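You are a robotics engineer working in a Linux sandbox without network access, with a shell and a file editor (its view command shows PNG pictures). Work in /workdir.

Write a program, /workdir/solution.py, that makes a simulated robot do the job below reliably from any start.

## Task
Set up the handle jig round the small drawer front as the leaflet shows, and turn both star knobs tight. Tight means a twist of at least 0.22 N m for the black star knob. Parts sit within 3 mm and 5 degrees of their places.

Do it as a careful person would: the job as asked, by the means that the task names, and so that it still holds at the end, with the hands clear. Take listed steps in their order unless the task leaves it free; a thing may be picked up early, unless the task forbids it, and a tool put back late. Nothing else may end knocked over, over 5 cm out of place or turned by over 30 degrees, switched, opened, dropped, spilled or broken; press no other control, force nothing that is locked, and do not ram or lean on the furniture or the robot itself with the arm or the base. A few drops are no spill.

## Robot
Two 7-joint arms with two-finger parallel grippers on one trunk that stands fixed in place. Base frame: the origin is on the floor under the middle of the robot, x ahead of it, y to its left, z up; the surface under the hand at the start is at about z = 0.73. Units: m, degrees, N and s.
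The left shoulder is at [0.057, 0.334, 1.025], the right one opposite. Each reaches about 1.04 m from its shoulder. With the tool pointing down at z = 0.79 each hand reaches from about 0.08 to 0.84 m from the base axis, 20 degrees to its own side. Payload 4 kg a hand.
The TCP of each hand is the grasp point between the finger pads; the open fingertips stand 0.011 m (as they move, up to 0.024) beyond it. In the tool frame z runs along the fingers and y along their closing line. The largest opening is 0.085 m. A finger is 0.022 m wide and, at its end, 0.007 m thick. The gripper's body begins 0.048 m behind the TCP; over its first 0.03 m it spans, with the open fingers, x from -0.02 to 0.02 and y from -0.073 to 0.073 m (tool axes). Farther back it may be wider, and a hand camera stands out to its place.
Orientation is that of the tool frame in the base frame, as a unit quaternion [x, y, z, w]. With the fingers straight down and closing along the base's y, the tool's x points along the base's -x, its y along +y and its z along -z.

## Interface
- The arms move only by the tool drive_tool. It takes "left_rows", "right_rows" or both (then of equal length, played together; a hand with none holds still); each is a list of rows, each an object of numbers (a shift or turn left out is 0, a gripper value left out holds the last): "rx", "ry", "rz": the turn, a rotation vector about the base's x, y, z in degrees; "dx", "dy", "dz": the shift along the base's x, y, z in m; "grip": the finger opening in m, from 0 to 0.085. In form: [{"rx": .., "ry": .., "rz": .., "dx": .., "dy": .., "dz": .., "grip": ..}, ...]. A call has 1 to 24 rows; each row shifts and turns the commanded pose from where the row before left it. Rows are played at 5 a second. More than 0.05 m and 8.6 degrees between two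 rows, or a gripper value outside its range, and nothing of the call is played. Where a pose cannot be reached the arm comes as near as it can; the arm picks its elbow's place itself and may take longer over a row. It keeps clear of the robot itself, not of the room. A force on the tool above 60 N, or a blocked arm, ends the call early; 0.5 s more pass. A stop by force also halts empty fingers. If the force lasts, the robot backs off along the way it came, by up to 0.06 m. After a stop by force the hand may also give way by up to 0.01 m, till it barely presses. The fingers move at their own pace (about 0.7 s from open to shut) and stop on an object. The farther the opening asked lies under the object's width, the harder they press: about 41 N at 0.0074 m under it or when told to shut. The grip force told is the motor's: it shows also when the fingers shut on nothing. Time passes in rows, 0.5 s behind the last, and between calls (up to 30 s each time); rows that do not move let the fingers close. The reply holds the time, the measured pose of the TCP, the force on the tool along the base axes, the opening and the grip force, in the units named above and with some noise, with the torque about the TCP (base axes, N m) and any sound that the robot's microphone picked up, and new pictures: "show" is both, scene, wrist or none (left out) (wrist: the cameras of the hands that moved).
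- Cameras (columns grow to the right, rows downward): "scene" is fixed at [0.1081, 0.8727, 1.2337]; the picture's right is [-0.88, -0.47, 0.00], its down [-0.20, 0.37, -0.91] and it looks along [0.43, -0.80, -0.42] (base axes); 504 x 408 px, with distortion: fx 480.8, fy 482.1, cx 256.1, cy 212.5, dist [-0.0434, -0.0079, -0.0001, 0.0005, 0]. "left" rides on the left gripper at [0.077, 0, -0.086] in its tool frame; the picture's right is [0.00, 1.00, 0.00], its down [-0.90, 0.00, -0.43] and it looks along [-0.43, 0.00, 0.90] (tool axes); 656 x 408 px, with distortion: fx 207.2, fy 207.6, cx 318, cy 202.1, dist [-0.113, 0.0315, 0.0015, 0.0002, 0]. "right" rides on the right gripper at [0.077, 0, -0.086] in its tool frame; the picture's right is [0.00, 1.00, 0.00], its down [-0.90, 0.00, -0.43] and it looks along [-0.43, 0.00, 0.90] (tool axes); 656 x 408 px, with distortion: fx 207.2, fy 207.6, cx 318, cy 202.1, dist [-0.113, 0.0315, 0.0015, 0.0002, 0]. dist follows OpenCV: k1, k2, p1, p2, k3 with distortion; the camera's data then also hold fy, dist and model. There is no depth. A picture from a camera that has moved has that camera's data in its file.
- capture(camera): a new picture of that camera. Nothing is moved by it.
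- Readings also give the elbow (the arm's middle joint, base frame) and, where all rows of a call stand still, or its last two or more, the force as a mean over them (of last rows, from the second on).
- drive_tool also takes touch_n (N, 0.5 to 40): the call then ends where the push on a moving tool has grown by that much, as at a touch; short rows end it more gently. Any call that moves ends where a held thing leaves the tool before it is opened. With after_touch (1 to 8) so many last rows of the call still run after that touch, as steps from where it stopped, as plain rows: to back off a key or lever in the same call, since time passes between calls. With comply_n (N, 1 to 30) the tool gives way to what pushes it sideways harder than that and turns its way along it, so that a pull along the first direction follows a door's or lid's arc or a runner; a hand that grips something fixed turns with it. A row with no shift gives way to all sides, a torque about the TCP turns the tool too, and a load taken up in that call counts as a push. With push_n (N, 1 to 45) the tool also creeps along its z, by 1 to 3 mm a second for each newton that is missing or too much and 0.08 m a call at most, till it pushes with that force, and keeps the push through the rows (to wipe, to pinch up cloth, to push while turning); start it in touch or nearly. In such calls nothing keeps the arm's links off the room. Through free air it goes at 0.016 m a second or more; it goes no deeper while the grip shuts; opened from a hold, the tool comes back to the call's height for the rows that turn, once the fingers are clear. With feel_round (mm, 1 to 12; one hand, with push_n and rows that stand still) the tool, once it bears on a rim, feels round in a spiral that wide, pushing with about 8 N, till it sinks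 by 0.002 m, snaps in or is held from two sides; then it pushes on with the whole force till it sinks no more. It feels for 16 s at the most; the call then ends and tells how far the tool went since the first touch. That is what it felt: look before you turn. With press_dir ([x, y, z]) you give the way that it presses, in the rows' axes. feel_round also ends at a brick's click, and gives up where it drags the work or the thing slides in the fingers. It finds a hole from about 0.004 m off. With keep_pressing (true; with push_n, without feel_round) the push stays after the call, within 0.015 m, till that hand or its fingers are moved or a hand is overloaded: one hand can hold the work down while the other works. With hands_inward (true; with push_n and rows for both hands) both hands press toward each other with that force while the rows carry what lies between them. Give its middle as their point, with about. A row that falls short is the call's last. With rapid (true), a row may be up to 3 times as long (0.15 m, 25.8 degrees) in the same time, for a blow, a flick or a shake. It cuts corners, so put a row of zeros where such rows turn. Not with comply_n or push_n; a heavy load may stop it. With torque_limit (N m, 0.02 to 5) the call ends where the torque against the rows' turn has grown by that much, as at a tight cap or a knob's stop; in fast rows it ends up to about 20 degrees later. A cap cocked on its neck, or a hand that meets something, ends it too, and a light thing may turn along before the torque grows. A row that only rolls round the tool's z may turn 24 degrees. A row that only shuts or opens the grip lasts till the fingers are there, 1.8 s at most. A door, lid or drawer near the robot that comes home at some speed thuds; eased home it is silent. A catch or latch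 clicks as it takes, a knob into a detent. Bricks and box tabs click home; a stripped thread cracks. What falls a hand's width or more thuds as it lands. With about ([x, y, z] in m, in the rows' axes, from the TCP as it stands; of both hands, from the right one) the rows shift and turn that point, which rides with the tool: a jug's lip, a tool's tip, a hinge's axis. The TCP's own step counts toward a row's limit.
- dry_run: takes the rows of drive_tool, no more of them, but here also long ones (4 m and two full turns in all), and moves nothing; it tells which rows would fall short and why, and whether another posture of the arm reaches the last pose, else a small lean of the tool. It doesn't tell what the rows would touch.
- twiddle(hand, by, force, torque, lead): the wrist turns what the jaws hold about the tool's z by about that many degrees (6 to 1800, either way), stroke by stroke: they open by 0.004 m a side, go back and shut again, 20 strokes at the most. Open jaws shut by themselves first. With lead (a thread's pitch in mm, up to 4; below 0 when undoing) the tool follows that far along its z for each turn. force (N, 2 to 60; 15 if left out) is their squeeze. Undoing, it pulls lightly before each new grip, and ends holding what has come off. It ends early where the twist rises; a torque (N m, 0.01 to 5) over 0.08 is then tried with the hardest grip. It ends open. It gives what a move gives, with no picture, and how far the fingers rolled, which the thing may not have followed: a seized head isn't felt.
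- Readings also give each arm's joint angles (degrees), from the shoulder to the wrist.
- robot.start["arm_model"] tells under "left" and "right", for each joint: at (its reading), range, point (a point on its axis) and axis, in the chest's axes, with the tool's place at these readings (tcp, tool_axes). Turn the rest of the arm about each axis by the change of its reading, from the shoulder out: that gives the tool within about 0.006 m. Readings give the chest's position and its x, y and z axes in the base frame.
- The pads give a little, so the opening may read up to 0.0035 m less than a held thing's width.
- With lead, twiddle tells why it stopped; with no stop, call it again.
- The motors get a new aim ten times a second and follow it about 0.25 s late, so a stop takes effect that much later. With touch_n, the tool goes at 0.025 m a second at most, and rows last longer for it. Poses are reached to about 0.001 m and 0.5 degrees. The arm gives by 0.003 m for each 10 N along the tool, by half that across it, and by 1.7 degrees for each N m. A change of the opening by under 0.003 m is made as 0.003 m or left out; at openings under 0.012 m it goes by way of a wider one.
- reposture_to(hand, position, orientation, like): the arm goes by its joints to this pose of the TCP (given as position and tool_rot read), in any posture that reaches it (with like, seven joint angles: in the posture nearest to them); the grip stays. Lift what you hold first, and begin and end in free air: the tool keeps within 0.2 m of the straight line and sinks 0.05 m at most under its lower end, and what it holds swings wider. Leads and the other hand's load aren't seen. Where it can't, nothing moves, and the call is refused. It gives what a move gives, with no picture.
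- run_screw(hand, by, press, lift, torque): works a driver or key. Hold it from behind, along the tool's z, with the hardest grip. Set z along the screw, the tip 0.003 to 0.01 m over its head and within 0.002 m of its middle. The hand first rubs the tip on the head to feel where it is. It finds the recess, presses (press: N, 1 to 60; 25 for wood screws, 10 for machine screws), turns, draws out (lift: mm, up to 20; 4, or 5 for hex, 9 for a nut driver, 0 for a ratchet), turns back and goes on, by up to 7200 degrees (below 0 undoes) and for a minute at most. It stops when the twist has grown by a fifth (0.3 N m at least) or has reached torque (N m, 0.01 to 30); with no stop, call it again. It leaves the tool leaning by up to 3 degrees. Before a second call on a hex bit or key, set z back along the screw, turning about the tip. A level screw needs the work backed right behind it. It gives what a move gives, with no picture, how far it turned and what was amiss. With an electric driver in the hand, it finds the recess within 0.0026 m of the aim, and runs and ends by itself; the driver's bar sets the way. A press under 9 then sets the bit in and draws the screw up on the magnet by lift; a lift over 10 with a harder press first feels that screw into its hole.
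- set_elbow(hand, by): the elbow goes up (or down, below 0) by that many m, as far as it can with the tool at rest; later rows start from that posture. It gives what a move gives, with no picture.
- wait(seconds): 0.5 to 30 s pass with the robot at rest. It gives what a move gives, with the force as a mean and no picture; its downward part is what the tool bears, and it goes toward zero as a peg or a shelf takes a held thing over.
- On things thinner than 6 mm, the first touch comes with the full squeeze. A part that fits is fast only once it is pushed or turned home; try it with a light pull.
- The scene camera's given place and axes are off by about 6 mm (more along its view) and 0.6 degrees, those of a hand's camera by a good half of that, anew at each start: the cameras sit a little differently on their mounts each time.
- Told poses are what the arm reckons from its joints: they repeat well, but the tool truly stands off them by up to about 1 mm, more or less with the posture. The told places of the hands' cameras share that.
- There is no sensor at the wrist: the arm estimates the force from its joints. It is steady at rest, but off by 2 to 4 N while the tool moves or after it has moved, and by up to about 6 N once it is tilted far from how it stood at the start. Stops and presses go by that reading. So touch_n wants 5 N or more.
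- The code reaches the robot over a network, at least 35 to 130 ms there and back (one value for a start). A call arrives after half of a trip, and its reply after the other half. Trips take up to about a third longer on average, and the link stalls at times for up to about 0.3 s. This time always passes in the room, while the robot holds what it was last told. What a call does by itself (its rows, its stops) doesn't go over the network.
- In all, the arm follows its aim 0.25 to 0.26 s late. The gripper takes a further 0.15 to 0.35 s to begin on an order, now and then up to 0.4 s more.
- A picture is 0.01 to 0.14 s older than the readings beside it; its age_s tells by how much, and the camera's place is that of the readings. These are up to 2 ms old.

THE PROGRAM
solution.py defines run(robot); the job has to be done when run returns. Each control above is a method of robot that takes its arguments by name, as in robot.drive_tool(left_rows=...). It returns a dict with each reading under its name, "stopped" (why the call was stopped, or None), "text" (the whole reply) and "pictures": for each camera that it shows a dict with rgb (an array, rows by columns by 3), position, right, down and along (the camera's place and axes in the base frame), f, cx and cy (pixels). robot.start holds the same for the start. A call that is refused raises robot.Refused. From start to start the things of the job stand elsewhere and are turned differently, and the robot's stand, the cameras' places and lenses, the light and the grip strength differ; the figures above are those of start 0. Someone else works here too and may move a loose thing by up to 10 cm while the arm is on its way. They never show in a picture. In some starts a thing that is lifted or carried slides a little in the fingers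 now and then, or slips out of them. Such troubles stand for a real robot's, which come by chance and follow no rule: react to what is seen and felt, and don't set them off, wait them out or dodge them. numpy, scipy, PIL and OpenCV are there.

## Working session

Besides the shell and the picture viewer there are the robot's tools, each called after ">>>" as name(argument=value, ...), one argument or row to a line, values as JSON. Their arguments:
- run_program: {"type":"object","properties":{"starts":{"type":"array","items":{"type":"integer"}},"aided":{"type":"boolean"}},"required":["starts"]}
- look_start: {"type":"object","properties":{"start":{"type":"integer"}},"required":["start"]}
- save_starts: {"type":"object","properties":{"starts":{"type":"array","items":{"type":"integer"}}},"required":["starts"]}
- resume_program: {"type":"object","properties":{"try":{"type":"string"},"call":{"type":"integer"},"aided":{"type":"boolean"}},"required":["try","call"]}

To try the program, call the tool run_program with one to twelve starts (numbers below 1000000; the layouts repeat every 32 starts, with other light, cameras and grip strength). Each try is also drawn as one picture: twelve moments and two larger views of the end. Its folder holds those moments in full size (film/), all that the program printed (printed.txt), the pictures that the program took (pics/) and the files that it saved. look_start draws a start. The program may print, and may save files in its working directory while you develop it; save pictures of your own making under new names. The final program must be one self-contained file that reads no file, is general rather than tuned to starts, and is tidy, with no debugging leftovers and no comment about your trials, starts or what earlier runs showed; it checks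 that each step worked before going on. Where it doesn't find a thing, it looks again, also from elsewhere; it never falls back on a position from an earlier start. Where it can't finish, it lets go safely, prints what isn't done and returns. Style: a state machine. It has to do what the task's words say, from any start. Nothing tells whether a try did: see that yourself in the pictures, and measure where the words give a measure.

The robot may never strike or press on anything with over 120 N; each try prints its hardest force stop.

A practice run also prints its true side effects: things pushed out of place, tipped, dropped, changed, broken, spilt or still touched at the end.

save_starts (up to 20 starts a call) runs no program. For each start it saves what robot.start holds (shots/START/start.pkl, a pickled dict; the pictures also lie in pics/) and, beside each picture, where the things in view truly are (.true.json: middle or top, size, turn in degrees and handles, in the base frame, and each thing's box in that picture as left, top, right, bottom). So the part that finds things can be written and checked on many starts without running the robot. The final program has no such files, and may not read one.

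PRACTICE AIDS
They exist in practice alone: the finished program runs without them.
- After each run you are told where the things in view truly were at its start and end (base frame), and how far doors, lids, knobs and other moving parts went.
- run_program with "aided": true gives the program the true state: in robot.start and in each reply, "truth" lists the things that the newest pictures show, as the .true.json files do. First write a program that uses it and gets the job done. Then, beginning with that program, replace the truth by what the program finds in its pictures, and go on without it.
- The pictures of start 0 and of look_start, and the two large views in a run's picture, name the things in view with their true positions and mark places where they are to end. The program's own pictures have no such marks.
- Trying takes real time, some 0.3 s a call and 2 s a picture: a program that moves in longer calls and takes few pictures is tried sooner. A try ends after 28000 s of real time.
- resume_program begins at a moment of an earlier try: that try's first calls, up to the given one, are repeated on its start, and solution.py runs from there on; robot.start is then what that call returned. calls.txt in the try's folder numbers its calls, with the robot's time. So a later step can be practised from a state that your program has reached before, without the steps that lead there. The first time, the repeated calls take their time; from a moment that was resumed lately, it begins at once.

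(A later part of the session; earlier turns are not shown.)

```bash
cd /workdir && cat src/15_kit.py src/30_fit.py
```

```text
# ------------------------------------------------------------------------------------------------ the kit (sizes in mm)

def circle(radius, x=0.0, y=0.0, lobes=0, swell=0.0, corners=32):
    turn = np.arange(corners) * 2 * np.pi / corners
    return (radius + swell * np.cos(lobes * turn))[:, None] * np.c_[-np.sin(turn), np.cos(turn)] + [x, y]


def rectangle(width, length):
    return np.array([[1, -1], [1, 1], [-1, 1], [-1, -1]]) * [width / 2, length / 2]


class Prism:
    """An outline drawn out along z: its corners, its bounding planes and points along its edges."""

    def __init__(self, outline, bottom, top, bevel=0.0, hole=False):
        outline, bottom, top, bevel = np.asarray(outline) * MM, bottom * MM, top * MM, bevel * MM
        ring = np.c_[outline, np.zeros(len(outline))]
        self.corners = np.vstack([ring + bottom * UP, ring + top * UP])
        sides = np.roll(ring, -1, axis=0) - ring
        outward = unit(np.cross(sides, UP))
        self.planes = np.vstack([outward, UP, -UP])
        self.offsets = (self.corners @ self.planes.T).max(axis=0)
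        outward = -outward if hole else outward
        edges = []
        for index, (corner, side, normal) in enumerate(zip(ring, sides, outward)):
            count = int(np.clip(np.linalg.norm(side) / 0.003, 1, 24))
            for share in (np.arange(count) + 0.5) / count:
                for level, face in ((top, UP), (bottom, -UP)):
                    point = corner + share * side + level * UP - 0.3 * bevel * (face + normal)
                    edges.append(np.r_[point, unit(side), face, normal, hole])
            if not hole:
                for level in np.arange(bottom + 0.002, top - 0.0015, 0.0025):
                    edges.append(np.r_[corner + level * UP, UP, outward[index - 1], normal, hole])
        self.edges = np.array(edges)

    def distance(self, points):
        """Roughly how far points lie outside it; below zero inside."""
        return (points @ self.planes.T - self.offsets).max(axis=1)

    def crossing(self, eye, points):
        """Where the lines from an eye through points enter it, as shares of the way; inf if they miss it."""
        rate = (points - eye) @ self.planes.T
        share = (self.offsets - 0.0002 - self.planes @ eye) / np.where(np.abs(rate) < 1e-12, 1e-12, rate)
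        enter = np.where(rate < 0, share, -np.inf).max(axis=1)
        return np.where(enter < np.where(rate >= 0, share, np.inf).min(axis=1), enter, np.inf)


class Kind:
    """A sort of thing. Its frame lies in its middle, z up as it sits in the jig, y along its length.

    rests: the angles about y at which it can lie still; fold: its symmetry about z (0 if round);
    flips: whether it is the same upside down; depth: how far below its top the fingertips take it;
    drop: from how far above its seat it may be let go; perch: how high above the table its own support holds it.
    """

    def __init__(self, name, material, prisms, holes=(), rests=(0,), fold=0, flips=False, depth=0, drop=0, perch=0):
        self.name, self.material, self.prisms, self.holes = name, material, prisms, holes
        self.rests, self.fold, self.flips = rests, fold, flips
        self.depth, self.drop, self.perch = depth * MM, drop * MM, perch * MM
        self.corners = np.vstack([prism.corners for prism in prisms])
        self.size = np.ptp(self.corners, axis=0)
        self.radius = np.linalg.norm(self.corners, axis=1).max()
        self.long = self.size[1] > 0.1
        self.across = np.eye(3)[0 if self.long else 1]
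        self.width = self.size @ self.across
        self.edges = np.vstack([prism.edges for prism in (*prisms, *holes)])
        self.edge_owner = np.concatenate([np.full(len(prism.edges), n) for n, prism in enumerate((*prisms, *holes))])
        self.points = self.edges[self.edge_owner < len(prisms), :3]

    def bottom(self, T):
        return apply(T, self.corners)[:, 2].min()

    def attitude(self, rest, heading=0.0):
        """How it is turned when it lies at one of its rests; a tipped knob stands on two of its lobes."""
        return euler(heading, rest) @ euler(18 if self.fold == 5 else 0)

    def twins(self, T, like=None):
        """The poses that look the same as this one. A round thing's begin with x upward, or as in another pose."""
        if self.fold == 0:
            first = (UP if like is None else like[:3, 0]) @ T[:3, :3]
            T = T @ pose(rotation=euler(np.degrees(np.arctan2(first[1], first[0]))))
        count = self.fold or 24
        return np.array([T @ pose(rotation=euler(360 * n / count, over))
                         for n in range(count) for over in ((0, 180) if self.flips else (0,))])


def bore(radius, half_height, x=0.0, y=0.0):
    return Prism(circle(radius, x, y, corners=16), -half_height, half_height, hole=True)


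def bush(name, material, bore_radius):
    return Kind(name, material, [Prism(circle(10.2), -0.5, 11.5, 0.5), Prism(circle(6.6), -11.5, -0.5, 0.5)],
                [bore(bore_radius, 11.5)], rests=(0, 180, 90), depth=9.5)


DOG_HOLES = [(38.5, -54.5), (38.5, 54.5), (0, -95.5), (0, 95.5)]
FENCE_X, DOWELS, STUDS, BUSH_PITCH = -38.5, (-45, 45), (-125, 125), 32
KNOB_RUN = 6.6 * MM

BASE = Kind('base', 'wood', [Prism(rectangle(144, 300), -12, 12)],
            [bore(8.9, 12, x, y) for x, y in DOG_HOLES] + [bore(5.9, 12, FENCE_X, y) for y in DOWELS]
            + [bore(3.5, 12, x, y) for x in (-56, 56) for y in (-135, 135)], fold=1)
RACK = Kind('rack', 'wood', [Prism(rectangle(110, 260), -12, 12)], fold=2)
STAND = Kind('fence stand', 'wood', [Prism(rectangle(30, 150), -8.5, 8.5)],
             [bore(5.9, 8.5, 0, y) for y in DOWELS], fold=2)
STUD = Kind('stud', 'silver', [Prism(circle(4), -21.5, 21.5)])
PEG = Kind('washer peg', 'wood', [Prism(circle(7), -12, -2), Prism(circle(3), -2, 5.5)])
DOG = Kind('brass dog', 'brass', [Prism(circle(10), 1.2, 16.8, 1.2), Prism(circle(7.6), -16.8, 1.2, 1)],
           rests=(0, 180, 83), depth=12.5)
FENCE = Kind('fence', 'beech', [Prism(rectangle(20, 140), -2.5, 15.5)]
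             + [Prism(circle(4.7, 0, y, corners=16), -15.5, -2.5, 1) for y in DOWELS],
             rests=(0, 180, 90), fold=2, depth=13, perch=4)
FRONT = Kind('drawer front', 'beech', [Prism(rectangle(56, 170), -9, 9)],
             rests=(0, 90), fold=2, flips=True, depth=6, drop=8)
SPACER = Kind('spacer block', 'brown', [Prism(rectangle(32, 32), -9.5, 9.5, 1)], [bore(4.7, 9.5)],
              rests=(0, 90), fold=4, flips=True, depth=14)
BAR = Kind('guide bar', 'red', [Prism(rectangle(40, 290), -6, 6, 1)],
           [bore(4.5, 6, 0, y) for y in STUDS] + [bore(7.4, 6, 0, n * BUSH_PITCH) for n in range(-2, 3)],
           rests=(0, 90), fold=2, flips=True, depth=10, drop=3, perch=6)
BLACK_BUSH = bush('black bush', 'black', 4)
SILVER_BUSH = bush('silver bush', 'silver', 2.3)
WASHER = Kind('washer', 'silver', [Prism(circle(12), -2, 2, 0.5)], [bore(4.8, 2)],
              flips=True, depth=5, drop=6, perch=34)
KNOB = Kind('star knob', 'black',
            [Prism(circle(18.5, lobes=5, swell=1.7, corners=40), -3, 10.5, 1.5), Prism(circle(9.3), -10.5, -3)],
            [bore(4.3, 10.5)], rests=(0, 180, 90, 35), fold=5, depth=13)


class Body:
    """A thing in the room, and how well the pictures bore it out."""

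    def __init__(self, kind, T, score=0.0):
        self.kind, self.T, self.score = kind, T, score

    @property
    def position(self):
        return self.T[:3, 3]

    @property
    def upright(self):
        return self.T[2, 2] > 0.8 or (self.kind.flips and self.T[2, 2] < -0.8)

    def near(self, point, margin):
        return np.linalg.norm(self.position - point) < self.kind.radius + margin

    def distance(self, points):
        """Roughly how far points lie outside its solid; below zero inside."""
        local = apply(inverse(self.T), points)
        solid = np.min([prism.distance(local) for prism in self.kind.prisms], axis=0)
        return np.max([solid] + [-hole.distance(local * [1, 1, 0]) for hole in self.kind.holes], axis=0)


class Slot:
    """A place in the jig: the leaflet's step, the thing's pose in the base's frame, and how far it slides in.

    aim: how far off its middle the thing is put, within its play, to leave room for the drawer front.
    seen: the pose, also in the base's frame, in which the thing has been seen to sit there.
    """

    def __init__(self, step, kind, place, travel, aim=(0, 0)):
        self.step, self.kind, self.local, self.travel = step, kind, pose(np.array(place) * MM), travel * MM
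        self.aim, self.seen = np.r_[aim, 0] * MM, None

    def fits(self, seen):
        """Whether a pose in the base's frame lies within 3 mm and 5 degrees of this place."""
        turned = angle_between(seen[:3, 2], UP) if self.kind.fold in (0, 5) else turn_between(seen, self.local)
        return np.linalg.norm(seen[:3, 3] - self.local[:3, 3]) < 0.003 and turned < 5


def leaflet():
    return ([Slot(2, DOG, (x, y, 10.8), 18, (0.4, 0) if x else (0, np.sign(y) * 0.4)) for x, y in DOG_HOLES]
            + [Slot(3, FENCE, (FENCE_X, 0, 14.5), 13, (-0.4, 0)), Slot(4, FRONT, (0, 0, 21), 18)]
            + [Slot(5, SPACER, (0, y, 21.5), 43) for y in STUDS] + [Slot(6, BAR, (0, 0, 37), 24)]
            + [Slot(7, SILVER_BUSH if n else BLACK_BUSH, (0, n * BUSH_PITCH, 43.5), 11) for n in (0, -2, 2)]
            + [Slot(8, WASHER, (0, y, 45), 12) for y in STUDS] + [Slot(9, KNOB, (0, y, 64.1), 1.4) for y in STUDS])


# ------------------------------------------------------------------------------------------- fitting things to pictures

CONTRAST = np.array([[2.0, 0.0, 0.33], [-2.0, -1.5, 0.34], [0.0, 1.5, 0.33]], np.float32)


def hidden(eye, points, bodies):
    """Which points lie behind one of these bodies."""
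    behind = np.zeros(len(points), bool)
    way = points - eye
    for body in bodies:
        share = np.clip(way @ (body.position - eye) / np.sum(way * way, axis=1), 0, 1)
        if np.any(np.linalg.norm(eye + share[:, None] * way - body.position, axis=1) < body.kind.radius):
            back = inverse(body.T)
            for prism in body.kind.prisms:
                behind |= prism.crossing(apply(back, eye), apply(back, points)) < 0.995
    return behind


def visible_edges(kind, T, view, others):
    """The edge points of a thing that a picture should show.

    Returns them, their directions along and outward, and which are outline, rims of dark holes, or border a side face.
    """
    eye = apply(inverse(T), view.camera[:3, 3])
    point, tangent, first, second, hole = np.split(kind.edges, [3, 6, 9, 12], axis=1)
    hole, sight = hole[:, 0] > 0, unit(eye - point)
    facing_first, facing_second = np.sum(sight * first, axis=1), np.sum(sight * second, axis=1)
    rim, shows_first, shows_second = tangent[:, 2] == 0, facing_first > 0, facing_second > 0
    outline = ~hole & (shows_first != shows_second)
    crease = ~hole & rim & (facing_first > 0.15) & (facing_second > 0.15) & (kind.material not in ('black', 'silver'))
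    if kind.material == 'silver':
        # Bright steel mirrors the table in its sides: only the faces that look upward stand out.
        shows_first, shows_second = shows_first & (first @ T[2, :3] > 0.2), shows_second & (second @ T[2, :3] > 0.2)
        outline = ~hole & (shows_first != shows_second) & (rim | outline)
    chosen = np.flatnonzero(outline | crease | (hole & shows_first & (facing_first > 0.45)))
    seen, outline = np.ones(len(chosen), bool), outline[chosen]
    for number, prism in enumerate(kind.prisms if len(kind.prisms) > 1 else ()):
        share = np.where(kind.edge_owner[chosen] == number, np.inf, prism.crossing(eye, point[chosen]))
        seen &= share > 0.999
        outline &= np.isinf(share)
    world = apply(T, point[chosen])
    if len(chosen):
        seen &= view.sees(world) & ~hidden(view.camera[:3, 3], world, others)
    chosen = chosen[seen]
    outward = unit(np.cross(sight[chosen], tangent[chosen]))
    away = np.where(shows_first[chosen, None], second[chosen], first[chosen])
    outward *= np.sign(np.sum(outward * away, axis=1))[:, None]
    # The guide bar's wide holes show whatever lies beneath them, so their rims are outline; other holes look dark.
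    outline, dark = outline[seen] | (hole[chosen] & (kind is BAR)), hole[chosen] & (kind is not BAR)
    sides = ~(rim & shows_first)[chosen]
    return world[seen], tangent[chosen] @ T[:3, :3].T, outward @ T[:3, :3].T, outline, dark, sides


class Trace:
    """The edges of a thing as found in one picture, searched for within some pixels of where they should be."""

    def __init__(self, kind, T, view, reach, others=()):
        self.view = view
        self.points, tangent, outward, self.outline, dark, sides = visible_edges(kind, T, view, others)
        count, self.worth = len(self.points), np.where(self.outline, 1.0, 0.6)
        self.weight, self.miss, self.slope = np.zeros(count), np.zeros(count), np.zeros((count, 3))
        if count == 0:
            return
        pixel = view.project(self.points)
        motion = (view.project(self.points[:, None] + 1e-5 * np.eye(3)) - pixel[:, None]) / 1e-5
        normal = unit(np.einsum('ni,nij->nj', tangent, motion))[:, ::-1] * [1, -1]
        normal *= np.sign(np.einsum('ni,nij,nj->n', outward, motion, normal))[:, None]
        self.slope = np.einsum('nij,nj->ni', motion, normal)
        offsets = np.arange(-reach - 3, reach + 3.1, 0.5)
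        line = pixel[:, None] + offsets[:, None] * normal[:, None]
        beside = 0.7 * normal[:, None, ::-1] * [1, -1]
        colour = sum(sample(view.rgb, line + n * beside).astype(np.float32) for n in (-1, 0, 1)) / 3
        step = (colour[:, 4:] + colour[:, 3:-1] - colour[:, 1:-3] - colour[:, :-4]) / 2
        steepness = np.linalg.norm(step @ CONTRAST, axis=2)
        steepness = np.where(dark[:, None], np.maximum(-step.mean(axis=2), 0), steepness)
        contrast = (steepness / (colour[:, 2:-2].mean(axis=2) + 25))[:, 4:-4]
        own = sample(view.colour_of(kind, T), line) / 255.0
        if kind is BAR and view.facing(T) < 0.75:
            own[sides] = sample(view.material['wood'], line)[sides] / 255.0
        inside, outside = (own[:, :-12] + own[:, 2:-10]) / 2, (own[:, 10:-2] + own[:, 12:]) / 2
        quality = ramp(contrast, 0.015, 0.16) ** 0.7 * (0.25 + 0.75 * inside)
        quality *= np.where(self.outline[:, None], 1 - 0.6 * outside, 1) * (sample(view.clear, line)[:, 6:-6] > 250)
        before, here, after = steepness[:, 3:-5], steepness[:, 4:-4], steepness[:, 5:-3]
        quality *= (here >= before) & (here > after)
        merit = quality * (1 + contrast) * np.exp(-0.5 * (offsets[6:-6] / (0.8 * reach)) ** 2)
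        best = np.arange(count), merit.argmax(axis=1)
        bend = np.minimum(before[best] - 2 * here[best] + after[best], -1e-6)
        self.miss = offsets[6:-6][best[1]] + 0.25 * np.clip((before[best] - after[best]) / bend, -1, 1)
        self.weight = quality[best] * self.worth

    def jacobian(self, T):
        """How the misses answer to a shift of the thing and a turn about its middle."""
        return np.c_[self.slope, np.cross(self.points - T[:3, 3], self.slope)]


def robust(weight, miss, reach):
    return weight / (1 + (miss / (0.25 * reach)) ** 2) / (0.3 * reach) ** 2


def fit(kind, T, views, slack, others=(), reaches=(6, 4, 3, 2, 2), axes=np.eye(3)):
    """The pose near T that suits the pictures best. slack: how far it may be off (mm and degrees, along axes)."""
    frame = np.kron(np.eye(2), axes)
    stiffness = frame @ np.diag((np.asarray(slack) * np.repeat([MM, np.pi / 180], 3)) ** -2.0) @ frame.T
    moved = np.zeros(6)
    for reach in reaches:
        traces = [Trace(kind, T, view, reach, others) for view in views]
        jacobian = np.vstack([trace.jacobian(T) for trace in traces])
        miss, weight = (np.concatenate([getattr(trace, name) for trace in traces]) for name in ('miss', 'weight'))
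        step = np.zeros(6)
        for _ in range(4):
            weighted = jacobian.T * robust(weight, miss - jacobian @ step, reach)
            step = np.linalg.solve(weighted @ jacobian + stiffness, weighted @ miss - stiffness @ moved)
        moved += step
        T = pose(T[:3, 3] + step[:3], spin(step[3:]) @ T[:3, :3])
    return T


def edge_match(kind, T, views, others=()):
    """The share of a thing's edges that the pictures bear out."""
    traces = [Trace(kind, T, view, 2, others) for view in views]
    found = sum(np.sum(np.minimum(2 * trace.weight, trace.worth) * np.exp(-0.5 * (trace.miss / 0.8) ** 2))
                for trace in traces)
    return found / (sum(trace.worth.sum() for trace in traces) + 10)


def area_match(kind, T, views, others=()):
    """How well a thing's own colour fills its shape in the pictures, and keeps out of the rim round it (-1..1)."""
    inside, outside = [], []
    for view in views:
        shapes = [apply(T, prism.corners) for prism in kind.prisms]
        if kind.material == 'silver':
            shapes = [corners[np.argsort(corners[:, 2])[len(corners) // 2:]] for corners in shapes]
        shapes = [view.project(corners) for corners in shapes]
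        low = np.clip(np.vstack(shapes).min(axis=0) - 5, 0, view.rgb.shape[1::-1]).astype(int)
        high = np.clip(np.vstack(shapes).max(axis=0) + 6, 0, view.rgb.shape[1::-1]).astype(int)
        if np.any(high <= low):
            continue
        window = slice(low[1], high[1]), slice(low[0], high[0])
        own, clear = view.colour_of(kind, T)[window], view.clear[window]
        covered = np.zeros_like(clear)
        for shape in shapes:
            fill_hull(covered, shape - low)
        inside.append(own[(covered > 0) & (clear > 0)])
        outside.append(own[(cv2.dilate(covered, np.ones((7, 7))) > covered) & (clear > 0)])
    inside, outside = (np.concatenate([*values, np.zeros(5)]).mean() / 255 for values in (inside, outside))
    return inside - outside


def calibrate(hand, base, views, others=()):
    """Fits the base's pose and how a hand's camera sits on its mount. Returns the pose as that hand sees it."""
    stiffness = np.diag(np.r_[0.02, 0.02, 0.0005, 0.001, 0.001, 0.1, np.full(3, 0.005), np.full(3, 0.01)] ** -2.0)
    moved = np.zeros(12)
    for reach in (10, 8, 6, 4, 3, 2, 2, 2):
        traces = [Trace(BASE, base, view, reach, others) for view in views]
        step = np.zeros(12)
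        wobbles = [np.zeros(3) for _ in traces]
        for _ in range(4):
            matrix, vector, parts = stiffness.copy(), -stiffness @ moved, []
            for trace, wobble in zip(traces, wobbles):
                camera = trace.view.camera
                turned = np.c_[trace.slope, np.cross(trace.points - camera[:3, 3], trace.slope)]
                jacobian = np.c_[trace.jacobian(base), -turned @ np.kron(np.eye(2), camera[:3, :3])]
                weight = robust(trace.weight, trace.miss - jacobian @ step - trace.slope @ wobble, reach)
                # The arm stands a little off its told pose, differently in each posture.
                pull = trace.slope.T * weight
                absorb = np.linalg.solve(pull @ trace.slope + np.eye(3) / 0.0003 ** 2, pull)
                weighted = jacobian.T * weight - jacobian.T * weight @ trace.slope @ absorb
                matrix, vector = matrix + weighted @ jacobian, vector + weighted @ trace.miss
                parts.append((absorb, trace.miss, jacobian))
            step = np.linalg.solve(matrix, vector)
            wobbles = [absorb @ (miss - jacobian @ step) for absorb, miss, jacobian in parts]
        moved += step
        base = pose(base[:3, 3] + step[:3], spin(step[3:6]) @ base[:3, :3])
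        hand.mount = hand.mount @ pose(step[6:9], spin(step[9:]))
    hand.calibrated = True
    return base
```

```bash
cd /workdir && cat src/40_find.py dev/rr.py dev/ed.py
```

```text
# ------------------------------------------------------------------------------------------------------- finding things

TABLE_Z, TALL = 0.730, 1.5
CELL = 0.002
MAP_ORIGIN, MAP_SHAPE = np.array([0.16, -0.68]), (440, 680)
ROBOT_SIDE = 56
SURE, LIKELY = 0.6, 0.42


def lay_out(views, pictures, z):
    """Lays a grey picture of each view on the map at a height: their mean (0..1); near, steep views count most."""
    total, weights = np.zeros((2, *MAP_SHAPE), np.float32)
    for view, picture in zip(views, pictures):
        eye = view.camera[:3, 3]
        corners = eye[:2] + np.array([[-1.5], [1.5]]) * (eye[2] - z)
        low, high = np.clip((corners - MAP_ORIGIN) // (4 * CELL), 0, np.array(MAP_SHAPE) // 4).astype(int)
        lines = [MAP_ORIGIN[n] + CELL * (4 * np.arange(low[n], high[n]) + 1.5) for n in (0, 1)]
        x, y = np.meshgrid(*lines, indexing='ij')
        points = np.dstack([x, y, np.full_like(x, z)])
        distance = np.linalg.norm(points - eye, axis=-1)
        pixels, weight = (cv2.resize(coarse.astype(np.float32), None, fx=4, fy=4) for coarse in
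                          (view.project(points), ramp((eye[2] - z) / distance, 0.55, 1) / distance ** 2))
        window = slice(4 * low[0], 4 * high[0]), slice(4 * low[1], 4 * high[1])
        weights[window] += weight * sample(view.clear, pixels)
        total[window] += weight * sample(np.minimum(picture, view.clear), pixels)
    return total / (weights + 300)


def footprint(kind, T, origin=MAP_ORIGIN, shape=MAP_SHAPE):
    covered = np.zeros(shape, np.uint8)
    for prism in kind.prisms:
        fill_hull(covered, ((apply(T, prism.corners)[:, :2] - origin) / CELL)[:, ::-1])
    return covered


def grown(mask, cells):
    return cv2.dilate(mask, cv2.getStructuringElement(cv2.MORPH_ELLIPSE, (2 * cells + 1,) * 2))


def resting(kind, place, heading, rest, support):
    T = pose(rotation=kind.attitude(rest, heading))
    return shifted(T, np.r_[place[:2], support - kind.bottom(T)])


def levelled(kind, T):
    """A pose turned into one in which the thing lies still by itself, if it is near enough to one."""
    for rest in (*kind.rests, *(180 - rest for rest in kind.rests if kind.flips)):
        upward = euler(0, rest)[2] * (np.sign(T[2, 0]) * -1 if rest % 180 and kind.fold in (2, 4) else 1)
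        if rest % 180 and kind.fold in (0, 5):
            upward = np.r_[unit(T[2, :2]) * np.sin(np.radians(rest)), np.cos(np.radians(rest))]
        if angle_between(T[:3, :3] @ upward, UP) < (2 if kind.long else 5):
            return pose(T[:3, 3], spin(np.cross(T[:3, :3] @ upward, UP)) @ T[:3, :3])
    return T


def settled(kind, T):
    """A pose made level, and put down on the table or its perch, where it is near enough to that to be so."""
    T = levelled(kind, T)
    height = kind.bottom(T) - TABLE_Z
    support = min((0, kind.perch * (T[2, 2] > 0.999)), key=lambda support: abs(height - support))
    return shifted(T, (support - height) * UP) if height < 0 or abs(height - support) < 0.0028 else T


def sightings(kind, rest, support, views, taken):
    """Where the map of a thing's colour best shows its shape, if it rests in that way at that height: rough bodies."""
    level = support + 1.6 * resting(kind, (0, 0), 0, rest, 0)[2, 3]
    plan = lay_out(views, [view.material[kind.material] for view in views], level) * (taken == 0)
    half = int(kind.radius / CELL) + 5
    span = 180 if rest else 360 / max(kind.fold, 2) if kind.fold else 1
    best, best_heading = np.zeros((2, *MAP_SHAPE), np.float32)
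    headings = int(np.ceil(span / np.clip(np.degrees(0.006 / kind.radius), 3, 20)))
    for heading in np.linspace(0, span, headings, endpoint=False):
        turned = pose(rotation=kind.attitude(rest, heading))
        inner = footprint(kind, turned, -half * CELL, (2 * half + 1,) * 2).astype(np.float32)
        ring = grown(inner, 4) - grown(inner, 1)
        answer = cv2.filter2D(plan, -1, inner / inner.sum() - 0.8 * ring / ring.sum(), borderType=cv2.BORDER_CONSTANT)
        best_heading[answer > best] = heading
        best = np.maximum(best, answer)
    while best.max() > 0.12:
        cell = np.unravel_index(best.argmax(), MAP_SHAPE)
        T = resting(kind, MAP_ORIGIN + CELL * np.array(cell), best_heading[cell], rest, support)
        yield Body(kind, T, best[cell])
        best[grown(footprint(kind, T), 3) > 0] = 0


def best_views(views, point, count):
    seeing = [view for view in views if view.sees(point)[0]]
    return sorted(seeing, key=lambda view: np.linalg.norm(view.camera[:3, 3] - point))[:count]


def likeness(kind, T, views, others):
    return 0.7 * edge_match(kind, T, views, others) + 0.3 * area_match(kind, T, views, others)


def merit(kind, T, views, others):
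    """How well a pose suits the pictures, less a share if it sinks into the table or other things, or floats."""
    height, points = kind.bottom(T) - TABLE_Z, apply(T, kind.points)
    near = [body for body in others if body.near(T[:3, 3], kind.radius + 0.01)]
    gaps = [body.distance(points).min() for body in near]
    sunk = -min([height] + [gap for gap, body in zip(gaps, near) if kind.long or body.kind is not RACK])
    floats = min([height, abs(height - kind.perch)] + gaps)
    return likeness(kind, T, views, others) - 0.3 * ramp(sunk, 0.002, 0.008) - 0.3 * ramp(floats, 0.003, 0.009)


def identify(kind, rough, views, others):
    """Fits a thing near a rough pose, trying it either way up or either way round. Returns the best as a body."""
    views, best = best_views(views, rough[:3, 3], 6), Body(kind, rough)
    guesses = [rough]
    if rough[2, 2] < 0.9:
        turns = [0] if kind.long and kind.flips else [0, 180] if kind.long else range(0, 360, 30)
        shifts = product([0], (0, -0.012, 0.012), (0, -0.008, 0.008)) if kind.long else [(0, 0, 0)]
        guesses = [pose(apply(rough, shift), euler(turn) @ rough[:3, :3]) for shift in shifts for turn in turns]
    elif 180 in kind.rests:
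        guesses.append(rough @ pose(rotation=euler(0, 180)))
    for guess in guesses if views else ():
        T = fit(kind, guess, views, [8, 8, 1.5, 1, 1, 15], others)
        score = merit(kind, T, views, others) if kind.depth else likeness(kind, T, views, others)
        if score > best.score:
            best = Body(kind, settled(kind, T), score)
    return best


def tumbles(kind, rough):
    """Poses at the place of a rough one that are tilted in every way."""
    most = 180 if 180 in kind.rests else 90
    if kind.long:
        turns = [euler(roll=end) @ euler(0, side) for end in range(-18, 19, 9) for side in np.arange(-most, most, 22.5)]
    else:
        turns = [euler(bearing, tilt) @ euler(turn) for tilt in range(0, most + 1, 30)
                 for bearing in np.linspace(0, 360, max(1, round(12 * np.sin(np.radians(tilt)))), endpoint=False)
                 for turn in np.arange(0, 360 / kind.fold if kind.fold else 1, 36)]
    return [rough @ pose(rotation=turn) for turn in turns]


def identify_tumbled(kind, rough, views, others):
    """Fits a thing near a rough pose, however it may lean. Returns the best as a body."""
    views, poses = best_views(views, rough[:3, 3], 6), tumbles(kind, rough)
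    if len(views) < 2:
        return Body(kind, rough)
    for seen_in, reaches, keep in ((views[:3], (10 if kind.long else 7, 5, 3), 6), (views, (5, 4, 3, 2, 2), 1)):
        poses = [fit(kind, T, seen_in, [6, 6, 6, 12, 12, 12], others, reaches) for T in poses]
        poses = sorted(poses, key=lambda T: -merit(kind, T, seen_in, others))[:keep]
    leans = levelled(kind, poses[0]) is poses[0]
    return Body(kind, settled(kind, poses[0]), merit(kind, poses[0], views, others) - 0.06 * leans)


def overlap(body, other):
    """Whether the core of one body lies inside another; a pin does not count, since things sit on it by a hole."""
    core = np.outer([-0.3, 0, 0.3], [0, body.kind.size[1], 0]) + 0.1 * body.kind.size[2] * UP
    core = apply(inverse(other.T) @ body.T, core)
    return other.kind not in (STUD, PEG) and any(prism.distance(core).min() < 0 for prism in other.kind.prisms)


def best_of(candidates, count, known, least_score):
    """Up to so many of the candidates that show best and do not lie in each other or in known bodies."""
    found = []
    for body in sorted(candidates, key=lambda body: -body.score):
        if body.score > least_score and len(found) < count and not any(overlap(body, other) for other in known + found):
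            found.append(body)
    return found


def in_sight(views, point, ground):
    """The views in which nothing tall stands before a point."""
    def blocked(eye):
        line = np.linspace(point, eye, 40)[4:]
        low = line[line[:, 2] < TABLE_Z + 0.15]
        cells = np.clip((low[:, :2] - MAP_ORIGIN) / CELL, 0, np.array(MAP_SHAPE) - 1).astype(int)
        return np.sum(ground[cells[:, 0], cells[:, 1]] == TALL) > 1
    return [view for view in views if not blocked(view.camera[:3, 3])]


class Search:
    """The search for things of one kind besides those that are known. ground: the map of what else stands about."""

    def __init__(self, kind, views, known, ground):
        self.kind, self.views, self.known, self.ground = kind, views, known, ground
        self.taken = np.zeros(MAP_SHAPE, np.uint8)
        self.taken[:ROBOT_SIDE - 5] = 1
        for body in known:
            if body.kind.material == kind.material or (body.kind is RACK and kind.material == 'beech'):
                self.taken |= grown(footprint(body.kind, body.T), 1)

    def freedom(self, body):
        """The share of the ground round a body that is seen to be clear; zero if it is mostly shut in."""
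        inner = footprint(body.kind, body.T)
        clear = np.mean(self.ground[grown(inner, 7) > grown(inner, 3)] < TABLE_Z + MM)
        return clear if clear > 0.45 and np.mean(self.ground[inner > 0] == TALL) < 0.4 else 0.0

    def spots(self, rest, support):
        """Rough bodies at the places that show the thing's colour and stand most freely, the best first."""
        found = islice(sightings(self.kind, rest, TABLE_Z + support, self.views, self.taken), 30)
        found = [Body(self.kind, rough.T, rough.score * self.freedom(rough)) for rough in found]
        return sorted((rough for rough in found if rough.score), key=lambda rough: -rough.score)

    def examine(self, method, T):
        return method(self.kind, T, in_sight(self.views, T[:3, 3], self.ground), self.known)

    def resting(self, count):
        """Candidates that lie level, on the table or on other things; the search ends once enough are sure."""
        kind, candidates = self.kind, []
        levels = [{kind.perch, 0}] + [{height * MM} for height in (24, 12, 42, 55) if kind.depth]
        for supports, rest in product(levels, [rest for rest in kind.rests if rest != 180]):
            if len(best_of(candidates, count, self.known, SURE)) < count:
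                candidates += [self.examine(identify, rough.T)
                               for support in supports for rough in self.spots(rest, support)[:count + 3]]
        return candidates

    def tumbled(self, count):
        """Candidates that may lean on other things in any way; places over the base are looked at first."""
        roughs = [rough for support in np.arange(0, 0.066, 0.008) for rough in self.spots(0, support)]
        places, found = [], []
        for rough in sorted(roughs, key=lambda rough: -rough.score):
            if all(np.linalg.norm((rough.T - T)[:2, 3]) > 0.015 or abs((rough.T - T)[2, 3]) > 0.012 for T in places):
                places.append(rough.T)
        base = next(body for body in self.known if body.kind is BASE)
        first = [n for n, T in enumerate(places) if base.distance(np.array([[*T[:2, 3], base.position[2]]])) < 0][:3]
        for n in dict.fromkeys(first + list(range(min(len(places), count + 8)))):
            if len(best_of(found, count, self.known, SURE)) < count:
                body = self.examine(identify_tumbled, places[n])
                found += [body] if body.score > LIKELY and self.freedom(body) else []
        return found


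def find_base(views):
    """The base, as well as it can be told before the cameras are calibrated; None if it is not seen."""
    spots = islice(sightings(BASE, 0, TABLE_Z, views, np.zeros(MAP_SHAPE)), 1)
    guesses = [rough.T @ pose(rotation=euler(turn)) for rough in spots for turn in (0, 180)]
    near = best_views(views, guesses[0][:3, 3], 8) if guesses else []
    scores = [np.mean([likeness(BASE, fit(BASE, T, [view], [8, 8, 3, 1, 1, 3], reaches=(10, 6, 4, 2)), [view], ())
                       for view in near]) for T in guesses if near]
    return Body(BASE, guesses[int(np.argmax(scores))], max(scores)) if scores and max(scores) > 0.5 else None


def fit_held(kind, T, view, slack):
    """The pose of a part between the fingers, and how well it shows. slack: mm across and along the fingers."""
    play, turn = (2, 8) if kind is KNOB else (0.7, 1)
    T = fit(kind, T, [view], [slack[0], play, slack[1], 0.3, 0.3, turn], axes=view.tool[:3, :3])
    return T, likeness(kind, T, [view], ())


def explained(view, bodies):
    """255 where a picture shows the table, deep shadow or one of these bodies."""
    known = np.zeros(view.rgb.shape[:2], np.uint8)
    for body in bodies:
        for prism in body.kind.prisms:
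            corners = apply(inverse(view.camera) @ body.T, prism.corners)
            if corners[:, 2].min() > 0.01:
                fill_hull(known, view.pixels(corners), 255)
    return np.maximum(np.maximum(grown(known, 3), view.material['table']), view.material['shadow'])


def ground_map(views, bodies):
    """How high the things other than these bodies may stand on the table: the lowest level seen to be empty."""
    empty = [explained(view, bodies) for view in views]
    height = np.full(MAP_SHAPE, TALL, np.float32)
    for z in TABLE_Z + np.array([100, 80, 66, 54, 44, 36, 28, 20, 12]) * MM:
        height[lay_out(views, empty, z) > 0.1] = z
    height[lay_out(views, empty, TABLE_Z + 0.004) > 0.35] = TABLE_Z
    height = cv2.morphologyEx(height, cv2.MORPH_OPEN, np.ones((3, 3)))
    unseen = cv2.morphologyEx((height == TALL).astype(np.uint8), cv2.MORPH_CLOSE, np.ones((13, 13)))
    # Only what is broad, as a wall or the leaflet, is taken to be tall.
    height[unseen > 0] = TABLE_Z + 0.12
    height[cv2.morphologyEx(unseen, cv2.MORPH_OPEN, np.ones((35, 35))) > 0] = TALL
    height[:ROBOT_SIDE] = TABLE_Z
    return height
exec(open('/workdir/dev/ds.py').read())
import zlib
_KINDS = {k.name: k for k in list(globals().values()) if isinstance(k, Kind)}
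def fmt(T):
    return f'{np.round(T[:3, 3] * 1e3,1)} {np.round(Rotation.from_matrix(T[:3, :3]).as_euler("ZYX", degrees=True),1)}'
def loadrun(run, call):
    D=pickle.load(open(f'/workdir/runs/{run}/dev.pkl','rb')); k=[k for k in D['states'] if k[0]<=call][-1]
    d=pickle.loads(zlib.decompress(D['states'][k])); J=Job(Stub); J.D=D; J.run_name=run
    for h, x in zip(J.hands, d['hands']): h.mount, h.calibrated, h.table_colour = x
    for h, x in zip(J.hands, d.get('offsets', [])): h.offset = x
    if 'base' in d:
        b = J.bench = Bench(Body(BASE, d['base'])); b.ground = d['ground']
        for s, x in zip(b.slots, d['seen']): s.seen = x
        b.pegs = [Body(PEG, T) for T in d.get('pegs', [])]
        b.fixtures = [Body(_KINDS[n], T) for n, T in d['fixtures']]; b.loose = [Body(_KINDS[n], T, sc) for n, T, sc in d['loose']]
    return J
def views(J,a,b):
    out=[]; files=sorted(glob.glob(f'/workdir/runs/{J.run_name}/pics/*t.png'),key=lambda f:int(f.split('/')[-1].split('_')[0]))[-len(J.D['pics']):]
    for p,f in zip(J.D['pics'],files):
        if a<=p['n']<=b:
            assert p['hand'] in f
            pic=dict(p['pic']); pic['rgb']=cv2.imread(f)[...,::-1]
            v=View(pic,J.hands[p['hand']=='right'],p['tool'],p['gap']); v.n=p['n']; v.truth=p['truth']; out.append(v)
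    return out
def heightim(R):
    g=np.clip((R-TABLE_Z)/0.12,0,1); im=cv2.applyColorMap((g*255).astype(np.uint8),cv2.COLORMAP_TURBO)[...,::-1].copy(); im[R>1.4]=255
    return im
def sub(path, old, new):
    path='/workdir/'+path; s=open(path).read(); assert s.count(old)==1,(path,old,s.count(old)); open(path,'w').write(s.replace(old,new))
def between(path,a,b,new):
    path='/workdir/'+path; s=open(path).read(); i=s.index(a); j=s.index(b,i) if b else len(s); open(path,'w').write(s[:i]+new+s[j:])
G,K,V,T,F,B,H,P,J=['src/'+n+'.py' for n in '10_geometry 15_kit 20_view 30_fit 40_find 45_bench 50_hand 60_plan 70_job'.split()]
```

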